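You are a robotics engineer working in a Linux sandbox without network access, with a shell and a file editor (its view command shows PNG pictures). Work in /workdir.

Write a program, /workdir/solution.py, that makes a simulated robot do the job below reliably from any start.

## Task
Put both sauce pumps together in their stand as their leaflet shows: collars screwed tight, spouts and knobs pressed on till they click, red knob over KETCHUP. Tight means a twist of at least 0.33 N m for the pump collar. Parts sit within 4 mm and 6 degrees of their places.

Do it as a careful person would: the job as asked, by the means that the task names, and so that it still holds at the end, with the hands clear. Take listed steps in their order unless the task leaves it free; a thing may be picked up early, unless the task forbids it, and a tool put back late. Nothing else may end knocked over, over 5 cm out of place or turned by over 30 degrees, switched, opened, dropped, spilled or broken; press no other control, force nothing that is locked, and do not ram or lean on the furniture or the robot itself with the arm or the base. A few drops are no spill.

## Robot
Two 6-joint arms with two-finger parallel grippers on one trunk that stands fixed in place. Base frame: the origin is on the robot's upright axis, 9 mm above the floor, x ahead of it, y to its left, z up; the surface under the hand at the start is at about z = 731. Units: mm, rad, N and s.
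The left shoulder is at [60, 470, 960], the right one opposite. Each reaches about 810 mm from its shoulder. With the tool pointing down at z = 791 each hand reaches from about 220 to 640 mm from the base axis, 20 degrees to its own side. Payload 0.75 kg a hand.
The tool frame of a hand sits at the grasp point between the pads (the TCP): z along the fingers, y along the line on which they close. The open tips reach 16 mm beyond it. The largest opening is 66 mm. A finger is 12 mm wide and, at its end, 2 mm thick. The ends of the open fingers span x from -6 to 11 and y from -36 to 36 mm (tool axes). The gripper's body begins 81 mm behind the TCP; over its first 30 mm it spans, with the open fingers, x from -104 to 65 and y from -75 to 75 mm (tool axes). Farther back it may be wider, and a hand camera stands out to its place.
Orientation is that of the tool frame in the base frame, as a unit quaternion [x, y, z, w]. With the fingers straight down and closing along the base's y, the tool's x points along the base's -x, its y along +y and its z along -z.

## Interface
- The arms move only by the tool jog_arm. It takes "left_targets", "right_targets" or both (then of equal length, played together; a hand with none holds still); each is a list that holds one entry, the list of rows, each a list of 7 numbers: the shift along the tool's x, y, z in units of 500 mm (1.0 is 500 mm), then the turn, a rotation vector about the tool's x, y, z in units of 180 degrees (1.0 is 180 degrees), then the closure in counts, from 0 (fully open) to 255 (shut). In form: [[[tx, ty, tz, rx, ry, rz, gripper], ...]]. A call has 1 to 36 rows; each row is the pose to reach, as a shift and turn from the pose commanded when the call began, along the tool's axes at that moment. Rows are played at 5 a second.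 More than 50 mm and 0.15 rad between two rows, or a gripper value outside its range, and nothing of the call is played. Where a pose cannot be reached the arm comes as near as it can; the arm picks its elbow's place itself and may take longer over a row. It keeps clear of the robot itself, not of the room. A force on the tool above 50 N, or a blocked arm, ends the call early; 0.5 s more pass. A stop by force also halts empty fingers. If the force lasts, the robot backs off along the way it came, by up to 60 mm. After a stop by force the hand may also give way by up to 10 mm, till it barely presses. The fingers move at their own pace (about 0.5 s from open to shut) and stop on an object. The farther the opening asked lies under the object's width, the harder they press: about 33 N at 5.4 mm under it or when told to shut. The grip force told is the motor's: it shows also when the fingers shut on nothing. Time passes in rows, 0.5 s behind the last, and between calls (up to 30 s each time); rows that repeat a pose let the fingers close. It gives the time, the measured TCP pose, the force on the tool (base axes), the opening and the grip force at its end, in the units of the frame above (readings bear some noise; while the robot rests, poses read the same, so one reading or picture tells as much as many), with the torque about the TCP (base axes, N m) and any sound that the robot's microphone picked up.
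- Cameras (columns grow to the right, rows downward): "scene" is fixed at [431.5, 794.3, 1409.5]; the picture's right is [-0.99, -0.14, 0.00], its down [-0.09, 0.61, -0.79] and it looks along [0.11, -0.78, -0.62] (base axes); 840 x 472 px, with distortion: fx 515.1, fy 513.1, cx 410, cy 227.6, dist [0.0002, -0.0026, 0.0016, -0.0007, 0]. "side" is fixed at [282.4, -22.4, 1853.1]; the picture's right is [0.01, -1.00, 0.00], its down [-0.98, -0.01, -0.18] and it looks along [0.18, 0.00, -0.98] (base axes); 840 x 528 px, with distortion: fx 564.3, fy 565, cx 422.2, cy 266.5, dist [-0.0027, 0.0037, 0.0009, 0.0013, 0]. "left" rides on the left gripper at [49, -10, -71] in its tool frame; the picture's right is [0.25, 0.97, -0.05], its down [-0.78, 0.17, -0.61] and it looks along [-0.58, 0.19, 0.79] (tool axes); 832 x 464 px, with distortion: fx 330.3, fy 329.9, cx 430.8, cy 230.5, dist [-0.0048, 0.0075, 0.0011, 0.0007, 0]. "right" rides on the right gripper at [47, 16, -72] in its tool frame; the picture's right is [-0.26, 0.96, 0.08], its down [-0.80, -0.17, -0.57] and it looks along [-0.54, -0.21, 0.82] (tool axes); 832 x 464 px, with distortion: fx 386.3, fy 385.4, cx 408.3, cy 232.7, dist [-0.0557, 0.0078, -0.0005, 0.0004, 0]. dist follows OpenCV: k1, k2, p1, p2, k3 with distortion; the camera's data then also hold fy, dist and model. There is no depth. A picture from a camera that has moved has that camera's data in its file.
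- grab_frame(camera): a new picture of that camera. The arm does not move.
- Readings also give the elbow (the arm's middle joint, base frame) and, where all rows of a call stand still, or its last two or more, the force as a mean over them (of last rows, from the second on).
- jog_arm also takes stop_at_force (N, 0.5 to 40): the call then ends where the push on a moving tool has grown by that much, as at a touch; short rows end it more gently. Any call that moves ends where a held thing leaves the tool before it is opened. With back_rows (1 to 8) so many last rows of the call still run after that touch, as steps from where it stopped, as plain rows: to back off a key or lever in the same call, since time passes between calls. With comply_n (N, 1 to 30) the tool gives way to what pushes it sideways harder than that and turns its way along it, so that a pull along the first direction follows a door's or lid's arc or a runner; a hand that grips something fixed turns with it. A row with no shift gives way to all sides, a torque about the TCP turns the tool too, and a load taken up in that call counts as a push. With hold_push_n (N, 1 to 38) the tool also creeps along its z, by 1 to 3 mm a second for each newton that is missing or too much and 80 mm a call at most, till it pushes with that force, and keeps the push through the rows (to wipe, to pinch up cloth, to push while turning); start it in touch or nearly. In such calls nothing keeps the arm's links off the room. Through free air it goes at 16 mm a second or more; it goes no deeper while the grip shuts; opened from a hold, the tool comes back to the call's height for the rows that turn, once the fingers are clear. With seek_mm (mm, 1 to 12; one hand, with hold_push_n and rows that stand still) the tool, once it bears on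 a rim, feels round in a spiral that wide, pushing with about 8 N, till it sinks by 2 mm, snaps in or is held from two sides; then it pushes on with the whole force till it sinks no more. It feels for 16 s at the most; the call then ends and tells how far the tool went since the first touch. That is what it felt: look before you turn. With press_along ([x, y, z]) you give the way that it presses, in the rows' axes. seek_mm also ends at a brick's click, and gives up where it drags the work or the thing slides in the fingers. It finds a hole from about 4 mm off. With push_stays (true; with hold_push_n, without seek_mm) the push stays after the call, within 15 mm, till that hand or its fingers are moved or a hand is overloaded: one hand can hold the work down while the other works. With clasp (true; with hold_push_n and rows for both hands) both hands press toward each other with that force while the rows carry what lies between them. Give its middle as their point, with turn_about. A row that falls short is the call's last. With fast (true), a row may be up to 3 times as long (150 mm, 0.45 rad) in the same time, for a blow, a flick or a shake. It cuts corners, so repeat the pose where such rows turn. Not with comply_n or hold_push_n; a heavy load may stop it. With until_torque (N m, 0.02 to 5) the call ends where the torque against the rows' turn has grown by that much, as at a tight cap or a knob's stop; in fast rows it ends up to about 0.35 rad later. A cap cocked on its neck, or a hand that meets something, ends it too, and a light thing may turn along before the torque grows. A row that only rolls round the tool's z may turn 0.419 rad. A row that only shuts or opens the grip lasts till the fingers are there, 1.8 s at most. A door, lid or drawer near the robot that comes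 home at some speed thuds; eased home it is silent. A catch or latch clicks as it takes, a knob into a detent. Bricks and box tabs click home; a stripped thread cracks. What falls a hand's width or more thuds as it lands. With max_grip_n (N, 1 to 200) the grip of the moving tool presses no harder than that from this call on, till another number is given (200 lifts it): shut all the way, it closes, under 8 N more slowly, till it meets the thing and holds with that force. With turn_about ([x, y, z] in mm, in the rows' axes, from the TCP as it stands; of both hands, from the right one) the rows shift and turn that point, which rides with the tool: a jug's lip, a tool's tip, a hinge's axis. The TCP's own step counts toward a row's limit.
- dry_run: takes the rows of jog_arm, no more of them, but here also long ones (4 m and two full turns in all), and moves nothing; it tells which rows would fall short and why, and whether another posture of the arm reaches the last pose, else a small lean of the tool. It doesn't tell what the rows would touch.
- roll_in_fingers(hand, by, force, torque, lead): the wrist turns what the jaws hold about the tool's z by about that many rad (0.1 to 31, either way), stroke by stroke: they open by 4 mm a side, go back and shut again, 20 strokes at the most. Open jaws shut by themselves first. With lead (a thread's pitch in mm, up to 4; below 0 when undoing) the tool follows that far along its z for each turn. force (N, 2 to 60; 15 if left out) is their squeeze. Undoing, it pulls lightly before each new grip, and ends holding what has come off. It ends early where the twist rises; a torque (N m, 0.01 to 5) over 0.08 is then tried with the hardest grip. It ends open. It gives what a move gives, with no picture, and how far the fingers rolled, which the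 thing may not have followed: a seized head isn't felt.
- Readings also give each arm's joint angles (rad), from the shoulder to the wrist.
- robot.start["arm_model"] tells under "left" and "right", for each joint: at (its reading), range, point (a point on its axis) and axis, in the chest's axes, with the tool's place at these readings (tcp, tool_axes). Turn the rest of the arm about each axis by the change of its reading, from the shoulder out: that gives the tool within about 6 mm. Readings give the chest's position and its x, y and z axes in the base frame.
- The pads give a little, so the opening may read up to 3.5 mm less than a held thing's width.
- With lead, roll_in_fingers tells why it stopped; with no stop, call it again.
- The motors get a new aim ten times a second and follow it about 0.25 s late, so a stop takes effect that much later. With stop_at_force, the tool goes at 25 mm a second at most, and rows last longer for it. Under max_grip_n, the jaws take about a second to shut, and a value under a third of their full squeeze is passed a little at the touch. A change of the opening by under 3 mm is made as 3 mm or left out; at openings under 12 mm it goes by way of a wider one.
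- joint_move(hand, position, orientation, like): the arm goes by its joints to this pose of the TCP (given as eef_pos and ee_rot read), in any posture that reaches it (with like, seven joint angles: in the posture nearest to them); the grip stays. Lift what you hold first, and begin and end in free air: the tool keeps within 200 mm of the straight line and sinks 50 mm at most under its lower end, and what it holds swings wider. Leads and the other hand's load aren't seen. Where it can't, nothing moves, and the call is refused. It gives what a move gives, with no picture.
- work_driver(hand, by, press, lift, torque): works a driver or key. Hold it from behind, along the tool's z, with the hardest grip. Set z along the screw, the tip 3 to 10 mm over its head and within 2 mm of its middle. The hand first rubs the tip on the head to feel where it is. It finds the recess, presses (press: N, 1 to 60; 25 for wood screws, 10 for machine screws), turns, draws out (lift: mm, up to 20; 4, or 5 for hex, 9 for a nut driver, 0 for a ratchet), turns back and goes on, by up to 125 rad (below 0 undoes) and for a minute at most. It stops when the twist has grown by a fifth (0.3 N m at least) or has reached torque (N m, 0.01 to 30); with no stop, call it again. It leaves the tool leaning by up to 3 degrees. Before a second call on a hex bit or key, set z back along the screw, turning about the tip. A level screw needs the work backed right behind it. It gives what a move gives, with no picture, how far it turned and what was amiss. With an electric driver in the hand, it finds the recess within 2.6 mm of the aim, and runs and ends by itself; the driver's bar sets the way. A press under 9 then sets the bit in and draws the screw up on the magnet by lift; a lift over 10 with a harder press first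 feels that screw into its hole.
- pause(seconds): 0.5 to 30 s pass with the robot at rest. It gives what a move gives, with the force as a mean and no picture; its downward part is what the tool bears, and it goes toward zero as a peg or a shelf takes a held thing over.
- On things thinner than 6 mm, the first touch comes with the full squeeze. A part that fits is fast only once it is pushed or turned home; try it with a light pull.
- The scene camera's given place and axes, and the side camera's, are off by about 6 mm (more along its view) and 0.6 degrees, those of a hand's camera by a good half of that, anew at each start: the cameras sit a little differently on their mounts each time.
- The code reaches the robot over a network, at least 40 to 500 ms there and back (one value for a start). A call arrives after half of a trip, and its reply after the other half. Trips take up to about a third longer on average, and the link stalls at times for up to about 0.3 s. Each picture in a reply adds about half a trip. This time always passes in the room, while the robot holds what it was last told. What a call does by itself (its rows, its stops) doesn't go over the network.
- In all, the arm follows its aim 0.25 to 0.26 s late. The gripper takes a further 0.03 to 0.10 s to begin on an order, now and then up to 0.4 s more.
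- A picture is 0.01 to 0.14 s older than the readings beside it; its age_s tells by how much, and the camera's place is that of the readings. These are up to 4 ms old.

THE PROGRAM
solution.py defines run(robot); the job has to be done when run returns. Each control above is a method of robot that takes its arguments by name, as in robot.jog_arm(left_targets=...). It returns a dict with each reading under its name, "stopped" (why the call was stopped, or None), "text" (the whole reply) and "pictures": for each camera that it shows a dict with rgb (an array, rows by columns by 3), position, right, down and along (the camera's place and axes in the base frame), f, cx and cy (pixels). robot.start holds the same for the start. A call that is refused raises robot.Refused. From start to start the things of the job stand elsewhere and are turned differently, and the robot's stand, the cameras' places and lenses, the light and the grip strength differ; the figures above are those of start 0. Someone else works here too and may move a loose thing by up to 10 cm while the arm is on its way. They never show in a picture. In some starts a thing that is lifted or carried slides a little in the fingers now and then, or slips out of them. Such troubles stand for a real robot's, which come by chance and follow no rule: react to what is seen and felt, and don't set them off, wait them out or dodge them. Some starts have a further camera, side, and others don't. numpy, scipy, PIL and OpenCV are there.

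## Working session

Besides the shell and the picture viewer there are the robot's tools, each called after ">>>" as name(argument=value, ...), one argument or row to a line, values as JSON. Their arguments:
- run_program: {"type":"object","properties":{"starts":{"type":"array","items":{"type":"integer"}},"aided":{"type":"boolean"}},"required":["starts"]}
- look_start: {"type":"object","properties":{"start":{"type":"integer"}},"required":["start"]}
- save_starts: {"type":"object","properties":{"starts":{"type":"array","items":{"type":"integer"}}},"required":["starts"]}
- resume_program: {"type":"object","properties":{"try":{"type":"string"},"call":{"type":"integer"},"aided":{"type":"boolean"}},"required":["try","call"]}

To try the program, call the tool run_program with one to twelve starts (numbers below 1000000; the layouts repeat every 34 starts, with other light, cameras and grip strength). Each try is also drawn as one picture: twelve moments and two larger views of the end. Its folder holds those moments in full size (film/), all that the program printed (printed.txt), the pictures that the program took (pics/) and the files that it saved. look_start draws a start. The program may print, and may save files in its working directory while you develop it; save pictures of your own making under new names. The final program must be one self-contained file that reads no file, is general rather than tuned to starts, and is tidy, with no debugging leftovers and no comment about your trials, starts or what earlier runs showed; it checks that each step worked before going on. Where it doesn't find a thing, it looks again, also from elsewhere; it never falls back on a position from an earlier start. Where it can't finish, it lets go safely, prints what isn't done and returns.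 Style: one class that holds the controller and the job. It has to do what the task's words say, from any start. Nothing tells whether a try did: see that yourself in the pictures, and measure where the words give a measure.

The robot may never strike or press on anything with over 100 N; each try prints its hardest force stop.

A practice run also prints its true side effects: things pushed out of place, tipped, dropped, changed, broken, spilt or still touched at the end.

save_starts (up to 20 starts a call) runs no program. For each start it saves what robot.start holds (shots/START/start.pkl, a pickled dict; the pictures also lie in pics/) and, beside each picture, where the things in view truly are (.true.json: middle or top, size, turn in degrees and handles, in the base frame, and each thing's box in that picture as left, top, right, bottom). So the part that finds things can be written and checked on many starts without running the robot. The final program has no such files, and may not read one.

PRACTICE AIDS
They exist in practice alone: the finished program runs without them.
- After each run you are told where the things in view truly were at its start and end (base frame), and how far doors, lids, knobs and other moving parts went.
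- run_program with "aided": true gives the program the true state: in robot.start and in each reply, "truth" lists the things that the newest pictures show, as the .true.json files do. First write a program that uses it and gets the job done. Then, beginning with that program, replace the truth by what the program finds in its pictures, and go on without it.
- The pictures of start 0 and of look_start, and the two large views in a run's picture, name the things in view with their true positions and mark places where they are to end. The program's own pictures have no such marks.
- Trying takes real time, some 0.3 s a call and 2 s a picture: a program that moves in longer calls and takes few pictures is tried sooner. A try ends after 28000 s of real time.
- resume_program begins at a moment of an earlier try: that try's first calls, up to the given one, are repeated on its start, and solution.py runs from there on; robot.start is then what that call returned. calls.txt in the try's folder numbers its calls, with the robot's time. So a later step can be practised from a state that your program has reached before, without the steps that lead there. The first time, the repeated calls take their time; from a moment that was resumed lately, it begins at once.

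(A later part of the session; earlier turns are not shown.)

```bash
cd /workdir && cat code/f_move.py code/c_arms.py| cut -c1-220
```

```text
    # ----------------------------------------------------------------------------------------------- moving

    def note_pose(self, arm, reading, q):
        arm.reading, arm.q = reading, joints(arm.shoulder, reading, q)[0] if abs(q[4]) > .05 else q

    def listen(self, reply):
        self.clicks += any(sound in reply.get("text", "").partition("heard")[2] for sound in ("click", "snap"))
        return reply

    def note(self, reply):
        for arm in self.arms:
            at, quaternion, angles, arm.width, arm.force, arm.moment = (np.array(reply[f"{arm.hand}_{name}"]) for name in (
                "eef_pos", "ee_rot", "joint angles", "gripper_width", "contact_force", "moment"))
            self.note_pose(arm, pose(Rotation.from_quat(quaternion).as_matrix(), at),
                           np.delete(angles, 2) * np.where([1, 0, 0, 1, 0, 1], -SIDE[arm.hand], 1))
        self.moves += 1
        self.listen(reply)

    def play(self, arm, aims, pushing=False):
        """Sets the fingers, then commands the tool through poses; those of a push may lie out of reach."""
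        rows, arm.last_opening = [arm.aim] * (1 + 2 * (arm.opening != arm.last_opening)), arm.opening
        for aim in aims:
            last, step = rows[-1], gap(rows[-1], aim)
            count = int(max(norm(step[:3]) / .14, norm(step[3:]) / 47)) + 1
            rows += [nudged(last, step * (k + 1) / count) for k in range(count)]
        while len(rows) > 1:
            steps = gap(np.eye(4), inverse(arm.aim) @ np.array(rows[1:37]))
            steps = steps[np.cumsum(norm(steps[:, :3]) > 2.9) == 0]
            targets = np.c_[steps[:, 3:] / 500, steps[:, :3] / np.pi, [round(255 - 255 * arm.opening / WIDE_OPEN)] * len(steps)]
            reply = self.robot.jog_arm(**{f"{arm.hand}_targets": [targets.tolist()]}, max_grip_n=arm.squeeze)
            self.note(reply)
            rows = rows[len(steps):]
            arm.aim = rows[0]
            if reply["stopped"] or "out of reach" in reply["text"] or norm((arm.aim - arm.reading)[:3, 3]) > 80:
                for each in self.arms:
                    each.aim, each.in_step = each.reading, False
                if pushing and not reply["stopped"]:
                    return
                raise RuntimeError(f"the {arm.hand} arm was {reply['stopped'] or 'left short of its aim'}")

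    def drive(self, arm, path, push=None):
        """Takes the joints along a path, making up for sag and friction; in touch, with a push (N) at the tips."""
        if not arm.in_step:
            self.hop(arm, arm.q)
        path = np.array(path) - self.offsets[arm.slot]
        (sag, play), steps, ways = sag_and_play(path), np.diff(np.r_[arm.q[None], path], axis=0), [np.zeros(6)]
        moving = np.abs(steps).sum(0) > LEAST_MOVE
        for step in steps:
            ways.append(np.clip(ways[-1] + 2 * step / LEAST_MOVE, -1, 1) * moving)
        aims = path - sag + ways[1:] * play + arm.trim
        if push is not None:
            aims += [np.r_[np.cross(apply(links(arm.shoulder, q)[3], TIPS), push), push] @ joint_twists(arm.shoulder, q)
                     / STIFFNESS for q, push in zip(path, np.broadcast_to(push, (len(path), 3)))]
        self.play(arm, links(arm.shoulder, np.r_[aims, aims[-1:]])[3], push is not None)
        if push is None and abs(arm.q[4]) > .15:
            free = span(links(arm.shoulder, path[-1])[3], arm.reading, 100) < 4
            arm.trim = np.clip(.85 * arm.trim + .3 * (path[-1] - arm.q) * moving * free, -.25 * DEG, .25 * DEG)

    def reach(self, arm, T, near=None):
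        return joints(arm.shoulder, T @ inverse(arm.tool.T), self.angles(arm) if near is None else near)

    def trace(self, arm, tools):
        """The joint angles that take the tool on through a row of poses."""
        path = [self.angles(arm)]
        for T in tools:
            path.append(self.reach(arm, T, path[-1])[0].clip(JOINT_LOW - .06, JOINT_HIGH + .06))
        if span(links(arm.shoulder, path[-1])[3] @ arm.tool.T, tools[-1]) > 1 + span(tools[0], tools[-1]) / 8:
            raise RuntimeError(f"the {arm.hand} arm does not reach that far")
        return path[1:]

    def glide(self, arm, T, pace=10, push=None):
        """Moves the tool in a straight line, by about so many mm a row; gives the step that is then missing."""
        here = self.pose_of(arm.tool)
        self.drive(arm, self.trace(arm, nudged(here, np.outer(eased(span(here, T) / pace), gap(here, T)))), push)
        return gap(self.pose_of(arm.tool), T)

    def close_in(self, arm, T, within=1., pace=10):
        """Glides and corrects until the tool is within so many mm of the pose; tells whether the way was free."""
        for _ in range(4):
            missing = self.glide(arm, T, pace)
            if norm(missing * [60, 60, 60, 1, 1, .5]) < within:
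                return True
            if norm(missing[3:]) > 7:
                break
        return norm(missing[3:]) < 3.5

    def wiggle(self, arm, T):
        """Presses lightly toward a pose while the tool circles, so that a part slips off a rim and into its hole."""
        angles = np.arange(18) * .8
        circle = np.c_[np.cos(angles), np.sin(angles), 0 * angles] * np.interp(angles, [0, 10, angles[-1]], [1, 3, 0])[:, None]
        self.drive(arm, self.trace(arm, shifted(T, circle)), -Z)

    def open_to(self, arm, opening):
        arm.opening = min(opening, WIDE_OPEN)
        self.play(arm, [])

    def room(self, tools, balls, obstacles, far):
        """For each solid and each tool pose, how far it stays from balls that ride with the tool, up to far."""
        groups = np.pad(balls, ((0, -len(balls) % 16), (0, 0)), "edge").reshape(-1, 16, 4).astype("f")
        centres, found = groups[..., :3].mean(1), [np.full(len(tools), far, "f")]
        reach = (norm(groups[..., :3] - centres[:, None]) + groups[..., 3]).max(1) + far
        for shape, W, size in obstacles:
            M = (inverse(W) @ tools / size).astype("f")
            coarse = apply(M, centres).astype("f")
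            for body in SOLIDS[shape]:
                i, j = np.nonzero(distance_to(body, coarse) * size < reach)
                if len(i):
                    points = groups[j, :, :3] @ M[i, :3, :3].swapaxes(1, 2) + M[i, None, :3, 3]
                    found.append(found[0].copy())
                    np.minimum.at(found[-1], i, (distance_to(body, points) * size - groups[j, :, 3]).min(1))
        return np.array(found)

    def obstacles(self, but=None):
        return [("platform", np.eye(4), 1), ("ground", self.pose_of(self.mat), self.scale)] + [
            (frame.shape, self.pose_of(frame), self.scale) for frame in self.frames
            if frame.shape in SOLIDS and frame.known and frame is not but and not (frame.parent and frame.parent.arm)]

    def clearance(self, part, poses, obstacles, far):
        """How near a part comes to some obstacles at any of some poses, up to far."""
        return self.room(poses, np.insert(part.kind.cloud * self.scale, 3, 0, axis=1), obstacles, far).min()

    def load(self, arm):
        """Balls round a hand and what it holds, in the tool's frame."""
        balls = hand_balls(max(arm.width, arm.opening))
        if arm.held:
            balls = np.r_[balls, np.insert(apply(scaled(arm.held.T, self.scale), arm.held.kind.cloud), 3, 3, axis=1)]
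        return balls

    def apart(self, arm, path, others):
        """For each posture of an arm, how far it stays from the other arm in any of its postures."""
        found = []
        for one, postures in ((arm, path), (arm.other, others)):
            balls = [(0, 0, -5, 40), (0, 40, -70, 55), (0, -40, -70, 55), (40, 0, -90, 42), (-70, 0, -120, 50),
                     (0, 0, -135, 50), (0, 0, -200, 55)]
            if one.held:
                balls.append((*apply(one.held.T, one.held.kind.shape.middle), one.held.kind.shape.radius))
            balls, (_, fore, _, tool) = np.array(balls), links(one.shoulder, np.array(postures))
            found += [np.concatenate([apply(tool, balls[:, :3]), apply(fore, np.outer([60, 150, 230], X))], 1),
                      np.r_[balls[:, 3], 55, 55, 55]]
        own, radii, theirs, their_radii = found
        return (norm(own[:, :, None, None] - theirs) - radii[:, None, None] - their_radii).min((1, 2, 3))

    def routes(self, arm, start, goal):
        """Ways from one posture to another, the plainest first."""
        def raised(q, height):
            tool = links(arm.shoulder, q)[3][:3, 3]
            return q - np.eye(6)[1] * max(height - tool[2], 0) / max(norm(tool - arm.shoulder), 300)

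        heights = links(arm.shoulder, np.array([start, goal]))[3][:, 2, 3]
        for height in heights.min() + np.array([0, 30, 60, 100, 140, 190, 250, 320]):
            yield [start, raised(start, height), raised((start + goal) / 2, height), raised(goal, height), goal]
        for number in range(60):
            via = [raised(q, height + self.random.uniform(20, 200)) + self.random.normal(0, number / 300, 6)
                   for q, height in zip((start, goal), heights)]
            between = arm.parked + self.random.random() * ((via[0] + via[1]) / 2 - arm.parked)
            yield np.clip([start, via[0], between, via[1], goal], JOINT_LOW + [0, 0, .35, 0, 0, 0], JOINT_HIGH)

    def travel(self, arm, goal, other_is_busy=False):
        """Takes an arm to a posture on a way that keeps clear of everything; the other arm makes room unless it is busy."""
        if arm.opening > arm.last_opening:
            wanted, arm.opening = arm.opening, arm.last_opening
            self.get_clear(arm, 10 + (wanted - arm.opening) / 2)
            arm.opening = wanted
        start, balls, obstacles, best = self.angles(arm), self.load(arm), self.obstacles(), (np.inf,)
        if norm(goal - start) < .01:
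            return
        for stops in self.routes(arm, start, goal):
            path = joint_line(stops, .018)
            tools = links(arm.shoulder, path)[3]
            room, way = self.room(tools, balls, obstacles, 30).min(0), np.r_[0, np.cumsum(span(tools[1:], tools[:-1], 100))]
            need = np.minimum(min(room[0], 8) - 2 + .2 * way, min(room[-1], 8) - 2 + .2 * (way[-1] - way)).clip(None, 28)
            lack = ((need - room) / (need.clip(0) + 6)).max(initial=0)
            if room.min() >= min(room[0], room[-1], 5) - 2:
                best = min(best, (way[-1] + 1500 * lack, path, room), key=lambda found: found[0])
            if not lack:
                break
        if not np.isfinite(best[0]):
            raise RuntimeError(f"the {arm.hand} arm finds no free way")
        _, path, room = best
        gaps = self.apart(arm, path, [self.angles(arm.other)])
        if gaps.min() < min(gaps[0] - 3, 15) and goal is not arm.parked:
            if other_is_busy:
                return
            self.park(arm.other)
        changes = np.diff(path, axis=0)
        stretched_wrist = (np.abs(path[1:, 4]) < .2) & (norm(changes[:, 3:]) > .003)
        cuts = np.diff(stretched_wrist) | stretched_wrist[1:] & (norm(np.diff(changes, axis=0)) > .01)
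        for leg in np.split(np.arange(len(changes)), np.flatnonzero(cuts) + 1):
            if stretched_wrist[leg[0]]:
                with contextlib.suppress(self.robot.Refused):
                    self.hop(arm, path[leg[-1] + 1] - self.offsets[arm.slot])
                    continue
            self.cruise(arm, path[leg[0]:leg[-1] + 2], room[leg[0]:leg[-1] + 2])

    def cruise(self, arm, path, room):
        """Drives along a path, slowly at its ends, with a part in hand and where there is little room."""
        tools = links(arm.shoulder, path)[3]
        steps = np.maximum(span(tools[1:], tools[:-1], 335), 200 * np.abs(np.diff(path, axis=0)).max(1)) + 1e-6
        way = np.cumsum(steps) - steps / 2
        pace = np.minimum(5 * np.sqrt(np.minimum(way, steps.sum() - way)), 5 + 1.3 * np.minimum(room[1:], room[:-1]).clip(0))
        rows = np.r_[0, np.cumsum(steps / pace.clip(None, 26 if arm.held else 50))]
        marks = np.linspace(0, rows[-1], int(rows[-1]) + 2)[1:]
        self.drive(arm, np.transpose([np.interp(marks, rows, angles) for angles in path.T]))

    def hop(self, arm, q):
        """An absolute move by the joints: it passes a stretched wrist, and afterward the commanded pose is known exactly."""
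        aim = links(arm.shoulder, q - sag_and_play(q)[0])[3]
        like = np.insert(q * np.where([1, 0, 0, 1, 0, 1], -SIDE[arm.hand], 1), 2, 0)
        self.note(self.robot.joint_move(hand=arm.hand, position=aim[:3, 3].tolist(), like=like.tolist(),
                                        orientation=Rotation.from_matrix(aim[:3, :3]).as_quat().tolist()))
        arm.aim, arm.in_step = aim, span(links(arm.shoulder, q)[3], arm.reading) < 30
        if not arm.in_step:
            raise RuntimeError(f"the {arm.hand} arm was held up")

    def park(self, arm):
        self.travel(arm, arm.parked)

    def make_room(self, arm, postures):
        if self.apart(arm, postures, [self.angles(arm.other)]).min() < 15:
            self.park(arm.other)

    def watch(self, arm, point, others=(), rise=30, nearest=170):
        """Puts an empty hand where its camera sees a point from about so many degrees above, clear of the other's postures."""
        if arm.held:
            return False
        radial, others = np.arctan2(*(point - arm.shoulder)[1::-1]), [*others, self.angles(arm.other)]
        aside, above, distance = (grid.ravel() for grid in np.meshgrid(
            np.arange(-60, 61, 15), np.arange(15, 76, 10), nearest + np.array([0, 40, 90, 160])))
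        R = tool_axes(radial + aside * DEG, (52 - above) * DEG)
        eyes = point - R @ arm.mount[:3, 2] * distance[:, None]
        postures, margin = self.reach(arm, pose(R, eyes - R @ arm.mount[:3, 3]), np.zeros(6))
        cost = np.abs(aside) / 40 + np.abs(above - rise) / 15 + distance / 60 + 99 * (margin < .03)
        arm.opening, tools = WIDE_OPEN, links(arm.shoulder, postures)[3]
        cost += 99 * (self.room(tools, self.load(arm), self.obstacles(), 30).min(0) < 28)
        cost += (99 if len(others) > 1 else 2) * (self.apart(arm, postures, others) < 18)
        ring = point + 14 * np.array([X, Y, -X, -Y, 0 * Z])
        bodies = [(MESHES[shape], scaled(W, size)) for shape, W, size in self.obstacles() if shape in MESHES]
        bodies += [(MESHES["finger"], self.pose_of(finger)) for finger in arm.other.fingers]
        for k in itertools.takewhile(lambda k: cost[k] < min(cost.min() + 9, 60), np.argsort(cost)):
            to_camera = inverse(tools[k] @ arm.mount)
            points = apply(to_camera, ring)
            cost[k] += (cast([(shape, to_camera @ W) for shape, W in bodies], points / points[:, 2:])[0]
                        < points[:, 2] - 30).sum() + self.random.random() / 2 - 9
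        if cost.min() > 50:
            return False
        self.travel(arm, postures[cost.argmin()], len(others) > 1)
        return span(tools[cost.argmin()], self.pose_of(arm.tool)) < 40

# ------------------------------------------------------------------------------------------------- the arms

HANDS = ("left", "right")
SIDE = {"left": 1, "right": -1}
UPPER_ARM, FOREARM, HAND = np.array([60., 0, 300]), 300, 199.7
WIDE_OPEN, FULL_SQUEEZE = 66, 200
JOINT_LOW, JOINT_HIGH = np.array([-3, -1.78, .07, -3, -1.8, -3]), np.array([3, 1.19, 3, 3, 2.15, 3])
TIPS = np.array([3.2, 0, 16.7])
BENT = np.array([0, 0, 0, 0, 9, 0])
LEAST_MOVE = np.array([.035, .035, .05, .12, .08, .2]) * DEG
STIFFNESS = np.array([65, 240, 235, 58, 78, 30]) * 1000.
MIRROR = np.diag([1., -1, 1, 1])
DOWN = np.diag([-1., 1, -1])


def links(shoulder, q):
    """Poses of the upper arm, the forearm, the rolled forearm and the tool at joint angles q (..., 6)."""
    upper = pose(about(Z, q[..., 0]) @ about(Y, q[..., 1]), shoulder)
    fore = upper @ pose(about(Y, q[..., 2] - np.pi / 2), UPPER_ARM)
    rolled = fore @ pose(about(X, q[..., 3]), FOREARM * X)
    tool = rolled @ pose(about(Y, q[..., 4]) @ about(X, q[..., 5])) @ pose(about(Y, np.pi / 2), HAND * X)
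    return upper, fore, rolled, tool


def joints(shoulder, T, near=np.zeros(6)):
    """Joint angles for tool poses, and the angle by which they keep off their limits (below 0: out of reach)."""
    wrist = T[..., :3, 3] - HAND * T[..., :3, 2] - shoulder
    upper, lean = norm(UPPER_ARM), np.arctan2(UPPER_ARM[0], UPPER_ARM[2])
    stretch = (norm(wrist) ** 2 - upper ** 2 - FOREARM ** 2) / (2 * upper * FOREARM)
    bend = np.arccos(np.clip(stretch, -1, .99))
    swing = np.arctan2(wrist[..., 1], wrist[..., 0])
    pitch = (np.arctan2(norm(wrist[..., :2]), wrist[..., 2]) - lean
             - np.arctan2(FOREARM * np.sin(bend), upper + FOREARM * np.cos(bend)))
    M = about(Y, np.pi / 2 - pitch - bend - lean) @ about(Z, -swing) @ T[..., :3, :3] @ about(Y, -np.pi / 2)
    one, other = (np.stack([swing, pitch, bend + lean, np.arctan2(sign * M[..., 1, 0], -sign * M[..., 2, 0]),
                            sign * np.arccos(np.clip(M[..., 0, 0], -1, 1)),
                            np.arctan2(sign * M[..., 0, 1], sign * M[..., 0, 2])], -1) for sign in (1, -1))
    q = np.where((norm(one - near) < norm(other - near))[..., None], one, other)
    return q, np.minimum(np.minimum(q - JOINT_LOW, JOINT_HIGH - q).min(-1), 3 * (.975 - stretch))


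def joint_twists(shoulder, q):
    """Each joint's axis and the speed that it gives to the point at the origin, as columns."""
    upper, fore, rolled, tool = links(shoulder, q)
    axes = np.array([Z, upper[:3, 1], upper[:3, 1], fore[:3, 0], rolled[:3, 1], tool[:3, 2]])
    return np.r_[axes.T, np.cross([shoulder, shoulder, fore[:3, 3]] + [rolled[:3, 3]] * 3, axes).T]


def sag_and_play(q):
    """How far the joints hang beyond their aim by their weight, and how far friction holds them back."""
    upper, fore, rolled, tool = links(np.zeros(3), q)
    hand = .08 * tool[..., :3, 2]
    forearm = hand + .452 * fore[..., :3, 0]
    whole = forearm + .00261 * fore[..., :3, 3]
    load = np.stack([9.81 * (np.cross(Z, lever) * axis).sum(-1) for lever, axis in (
        (whole, Z), (whole, upper[..., :3, 1]), (forearm, upper[..., :3, 1]), (hand, fore[..., :3, 0]),
        (hand, rolled[..., :3, 1]), (hand, Z))], -1)
    return ((load * [0, .123, .11, 1.2, .5, 0] + [0, .1, 0, 0, 0, 0]) * DEG,
            (np.abs(load) * [0, .06, 0, 0, 0, 0] + [.24, .15, .37, .12, .1, .12]) * DEG)


def joint_line(stops, step=.025):
    """Joint angles every few steps on straight lines through some stops."""
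    stops = np.array(stops)
    way = np.r_[0, np.cumsum(norm(np.diff(stops, axis=0) * [1, 1, .7, .35, .35, .25]) + 1e-9)]
    marks = np.linspace(0, way[-1], int(way[-1] / step) + 2)
    return np.transpose([np.interp(marks, way, angles) for angles in stops.T])


def eased(rows):
    """The shares of a way that a few more than so many rows cover, starting and ending slowly."""
    steps = np.arange(int(rows + 1.7)) + .5
    steps = np.minimum(steps, steps[::-1]).clip(None, 1.7)
    return np.cumsum(steps) / steps.sum()


def tool_axes(azimuth, tilt, bank=0):
    """The tool leaning from straight down toward an azimuth, with the camera on its near side."""
    return about(Z, azimuth) @ about(X, bank) @ about(Y, -np.asarray(tilt, float)) @ DOWN


def balls_in(x0, x1, y0, y1, z0, z1, radius):
    """Balls (x, y, z, radius) that fill a box, with a little to spare."""
    rows = [np.linspace(a + radius, b - radius, max(round((b - a) / radius / 1.5), 1))
            for a, b in ((x0, x1), (y0, y1), (z0, z1))]
    return [(*centre, radius * 1.15 + 3) for centre in itertools.product(*rows)]


def finger_balls():
    found, levels = [], [-64, -50, -39.5, 16.7]
    for z in (16.7, 14, 11, 7.5, 3.5, -1, -6, -12, -19, -27, -36, -46, -56, -66):
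        spare = max(10 - z, 0) / 25
        x0, x1 = np.interp(z, levels, [-24, -27, -21.9, -1.8]), np.interp(z, levels, [26, 28, 19, 8.3])
        faces = np.interp(z, levels, [8.9, 7, 5.65, .16]), np.interp(z, levels, [24.6, 24.6, 24.6, 1.15])
        found += [(x, y, z + .109 * y, spare) for x in np.linspace(x0, x1, 3) for y in faces[z > 12:]]
    return np.array(found)


FINGER_BALLS = finger_balls()
PALM_BALLS = np.array(balls_in(-27, 27, -75, 75, -108, -80, 14) + balls_in(-104, -24, -23, 23, -145, -100, 20)
                      + balls_in(-30, 30, -32, 32, -230, -108, 27) + balls_in(27, 65, -24, 24, -111, -72, 10))


def hand_balls(opening):
    finger = FINGER_BALLS + [0, opening / 2, 0, 0]
    return np.r_[finger, finger @ MIRROR, PALM_BALLS]
```

```bash
cd /workdir && . tools/env.sh; cat tools/tdry.py; cat tools/mock.py | head -80; grep -n "HOLDERS" -A6 code/a_geom.py | head -40; tail -30 /tmp/mock_start180/trace.txt | cut -c1-160
```

```text
import dev,tplan,time,sys,view
from dev import *
def scene(n):
    k=view.items_of(f'boot/shots_{n}/looks.pkl')[-1]
    c=PumpAssembly(Record(start=pickle.load(open(f'/workdir/shots/{n}/start.pkl','rb'))));st=[f for f in k['frames'] if f[0]=='stand'][0];c.mat.T=st[1];c.surveyed=True;c.offsets[0]=np.log(st[2])
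    for kind in KINDS.values():
        fs=[f for f in k['frames'] if f[0]==kind.name]
        for i,_ in enumerate(kind.bays):
            part=c.add_frame(c.mat,c.in_frame(c.mat,fs[i][1]) if i<len(fs) else pose(at=(-230,len(c.parts)*60%500-250,-8))@kind.rests[0],np.zeros(6),kind.name);part.kind,part.bay,part.misses,part.picks,part.doubted,part.shunned=kind,None,0,0,False,0;part.missed=[];c.parts.append(part);c.lay(part,1)
    return c
if __name__=='__main__':
  for r in sys.argv[1:]:
    c=load(sorted(glob.glob(f'{view.folder(r)}/state_*put_in.pkl'))[0]) if '_' in r else scene(r)
    for p in c.parts:
        if not p.known:p.known=True;p.T=pose(at=(-220,0,-8))
    print(r,c.mat.T[:2,3].round(),' '.join(f'{o[0]}{o[1]:+}:{o[2]}{o[3] if len(o)>3 else ""}' for o in tplan.dry(c,len(sys.argv)==2) if len(o)<4 or o[2]=='FAIL' or o[2]>14 or len(o[3])),flush=True)
"""python tools/mock.py RUN [P_TROUBLE]: runs the flow without physics or pictures, to catch errors; trace in /tmp/mock_startN"""
import dev,view,sys,random
from dev import *
d=view.folder(sys.argv[1]) if '_' in sys.argv[1] else '_start'+sys.argv[1];p=float((sys.argv[2:]+[0])[0]);w='/tmp/mock_start'+d.split('_start')[1];os.makedirs(w,exist_ok=True);os.chdir(w);OPT['keep']=[];OPT['patience']=9999;random.seed(1)
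class Fake:
    Refused=type('Refused',(Exception,),{});start={};t=0
    def reply(s,k={},**more):
        r=dict(text='',stopped=None,time=s.t)
        for a in c.arms:
            q=s.q[a.hand];T=links(a.shoulder,q)[3];h=a.hand
            if h+'_targets' in k:
                v=np.array(k[h+'_targets'][0][-1]);A=a.aim@pose(turn(v[3:6]*np.pi),v[:3]*500)
                if norm((A-T)[:3,3])>40:T=A;q=joints(a.shoulder,A,a.q)[0]
            r.update({h+'_eef_pos':T[:3,3],h+'_ee_rot':Rotation.from_matrix(T[:3,:3]).as_quat(),h+'_joint angles':np.insert(q*np.where([1,0,0,1,0,1],-SIDE[h],1),2,0),h+'_gripper_width':a.opening or (a.grasp if random.random()>p/4 else 0),h+'_contact_force':np.zeros(3),h+'_moment':np.array([0,0,.7*any(getattr(x,'turned',0)>17 and not x.home for x in c.parts)])})
        return {**r,**more}
    def jog_arm(s,**k):
        n=len(next(v for x,v in k.items() if 'targets' in x)[0]);assert 0<n<37;s.t+=n*.2+.7;return s.reply(k,stopped='blocked' if random.random()<p/4 else None,text='heard: snap'*s.hard)
    def joint_move(s,**k):return s.reply()
    def pause(s,**k):return s.reply()
F=Fake();F.hard=False
class Mock(Dev):
    def pictures(c,*n):F.t+=.7*len(n);return {x:0 for x in n}
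    def take_in(c,pictures):
        for x in c.parts:x.fit=None if random.random()>p/3 else 0.
        for x in c.parts:
            if x.kind.name=='collar' and x.bay:x.turned=getattr(x,'turned',0)+1.3;x.T=pose(at=x.kind.seat+max(8-x.turned/2.2,0)*Z)
        return 1
    def onlookers(c,arm,*a):
        r=super().onlookers(arm,*a)
        if len(r)<2:print('alone:'+(arm.held.shape if arm.held else 'push'))
        return r
    def free_ball(c):
        for b in c.loose('ball'):
            if b.T[0,3]>55 and abs(b.T[1,3])<128:b.T=pose(at=(85,np.copysign(140,b.T[1,3]),0))
        return True
    most=0
    def press(c,arm,home,most):
        c.most=most
        try:super().press(arm,home,most)
        finally:c.most=0
    def screw(c,p):
        if len(sys.argv)>2:return super().screw(p)
        w=c.widest_swing(p);p.home=True;p.T=pose(at=p.kind.seat)
        if w.first-w.last<50*DEG:print('swing',round((w.first-w.last)/DEG))
    def hop(c,arm,q):F.q[arm.hand]=q;return super().hop(arm,q)
    def fit(c,*a):return np.zeros((len(c.frames),2))
    def find(c,part,views,effort=0):
        if part.kind.name in('ball','spring') and part.bay:return 0
        c.hang(part,c.mat,np.zeros(6))
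        if not part.known:part.T=first[part.number]
        part.known=True;part.fit=.8;return .8
    def drive(c,arm,path,push=None):
        F.q[arm.hand]=np.array(path[-1])-c.offsets[arm.slot];F.hard=bool(push is not None and c.most>40);return super().drive(arm,path,push)
def scene(n):
    k=view.items_of(f'/workdir/boot/shots_{n}/looks.pkl')[-1]
    c=PumpAssembly(Record(start=pickle.load(open(f'/workdir/shots/{n}/start.pkl','rb'))));st=[f for f in k['frames'] if f[0]=='stand'][0];c.mat.T=pose(about(Z,heading(st[1])),st[1][:3,3]);c.surveyed=True;c.offsets[0]=np.log(st[2]);c.ketchup=1;lost=[]
    for kind in KINDS.values():
        fs=[f for f in k['frames'] if f[0]==kind.name]
        for i,_ in enumerate(kind.bays):
            part=c.add_part(kind,np.zeros(6));part.known=True;part.red=i;lost+=[kind.name]*(i>=len(fs))
            part.T=stretched(inverse(st[1])@fs[i][1],1/st[2]) if i<len(fs) else pose(at=(-230,len(c.parts)*60%500-250,-10))@kind.rests[0];c.lay(part,1)
    if lost:print('lost',*lost)
    save(c,'s.pkl');return 's.pkl'
R=Logged(F);c=load(sorted(glob.glob(d+'/state_*put_in.pkl'))[0] if '_' in sys.argv[1] else scene(sys.argv[1]),R,Mock);F.q={a.hand:a.q for a in c.arms};first={x.number:x.T for x in c.parts}
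c.run();print('calls',R.n,'time',round(F.t))

import re
t=open('trace.txt').read()
print('plans',*[f'{a}:{float(b):.0f}' for a,b in re.findall(r'plan (\w+)#.*cost=(\S+)',t) if float(b)>16],'| picks',t.count(' pick left')+t.count(' pick right'),'hindr',*re.findall(r'hindrance (\w+)',t))
218:HOLDERS = [(x, side * y, outer, inner, height) for side in (1, -1) for x, y, outer, inner, height in (
219-    (-19.7, 175.2, 18, 15, 24), (-19.7, 240.3, 14.4, 11.5, 13.6), (-19.7, 305.3, 6.7, 0, 13.6),
220-    (-11.6, 375.5, 11, 5.7, 13.9), (-81.8, 325.4, 7.3, 4.7, 5))]
221-PIECES = {
222-    "mat": [lathe([(0, -8.2), (0, -1.5), (-1.5, 0), (None, 0)], L.mat, (-19.9, 0), (159.9, 410.2), 4)],
223-    "stand": stand_pieces(),
224:    **{f"holder{number}": holder_pieces(*holder) for number, holder in enumerate(HOLDERS)},
225-    "pan": [lathe([(None, 0), (3.5, 0), (4.5, 1), (5, 13.4), (4.4, 14), (2.2, 14), (2, 3), (None, 3)],
226-                  [L.pan] * 5 + [L.pan_in] * 2, half=(21.5, 95), n=16)],
227-    "grate": [box(-21.5, 21.5, -94.5, 94.5, 13.5, 16, [L.grate_side, L.grate_side, L.grate]),
228-              box(-21.5, -19, -94.5, 94.5, 0, 13.5, L.grate_side), box(19, 21.5, -94.5, 94.5, 0, 13.5, L.grate_side)],
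229-    "jar": [lathe([(None, 0), (5.6, 0), (6.6, 1), (7, 91.4), (6.4, 92), (4.6, 92), (4.2, 3), (None, 3)],
230-                  [L.jar] * 5 + [L.jar_in] * 2, half=(43, 38), n=20)],
 414 1084.4      travel right [391.9  70.1 848.7] t27 a34 err [ 0. -0. -0.] 
 414 1084.4     -> True
 414 1084.4   choose ball#1 -> ball#42 
 414 1084.4   pose_in ball [  0.    0.    0.  -17.7 104.5 -40.7] 0.8
 414 1084.4   plan ball#42 arr(1, 4, 4) 62 -> {cost=inf arm=left grip=0 spot=None} 
 414 1084.4   hindrance ball#42 arr(1, 4, 4) inf
 414 1084.4    plan ball#42 arr(1, 4, 4) 6 -> {cost=inf arm=left grip=0 spot=None} 
 414 1084.4    hindrance ball#42 arr(1, 4, 4) inf
 414 1084.4   shove ball#42
 414 1084.4    nudge ball#42 ([601.3 153.4 763.1],[601.3 153.4 763.1],[601.3 153.4 763.1],[601.3 153.4 763.1],[601.3 153.4 763.1],[601.3 153.4 763.1]) arr(7, 3)
 414 1084.4     approach left ball#42 [588.7 148.6 783.4] t10 a-20 [[0. 0.]]
 415 1090.9      travel left [583.5 152.6 828. ] t10 a-20 err [0. 0. 0.] 
 416 1093.3       glide left [586.8 150.  799.3] t10 a-20 err [ 0.  0. -0.] [ 0.  0. -0.] F [0. 0. 0.] Mz 0.0 w 0.0
 417 1095.5       glide left [588.7 148.6 783.4] t10 a-20 err [ 0. -0. -0.] [ 0.  0. -0.] F [0. 0. 0.] Mz 0.0 w 0.0
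 417 1095.5      -> [588.7 148.6 783.4] t10 a-20
 417 1095.5     push_along left [588.7 148.6 783.4] t10 a-20 [21.3 12.5 -0. ]
 418 1097.4      glide left [599.3 154.9 783.4] t10 a-20 err [ 0.  0. -0.] [ 0. -0. -0.] F [0. 0. 0.] Mz 0.0 w 0.0
 419 1098.5      glide left [599.3 154.9 783.4] t10 a-20 err [-0.  0. -0.] [ 0. -0. -0.] F [0. 0. 0.] Mz 0.0 w 0.0
 420 1100.4      glide left [610.  161.1 783.4] t10 a-20 err [ 0. -0. -0.] [ 0.  0. -0.] F [0. 0. 0.] Mz 0.0 w 0.0
 421 1101.5      glide left [610.  161.1 783.4] t10 a-20 err [-0.  0. -0.] [ 0.  0. -0.] F [0. 0. 0.] Mz 0.0 w 0.0
 422 1103.4      glide left [602.6 163.3 825. ] t10 a-20 err [ 0.  0. -0.] [ 0.  0. -0.] F [0. 0. 0.] Mz 0.0 w 0.0
 422 1103.4     -> True
 422 1103.4    -> True
 422 1103.4   -> False
 422 1103.4  leave
 422 1103.4   park left
 423 1107.3    travel left [ 357.7  439.9 1092.9] t22 a-6 err [-0.  0.  0.] 
 423 1107.3   park right
 424 1111.8    travel right [ 357.7 -440.3 1092.8] t22 a6 err [-0. -0.  0.] 
 424 1111.8   -> True
```

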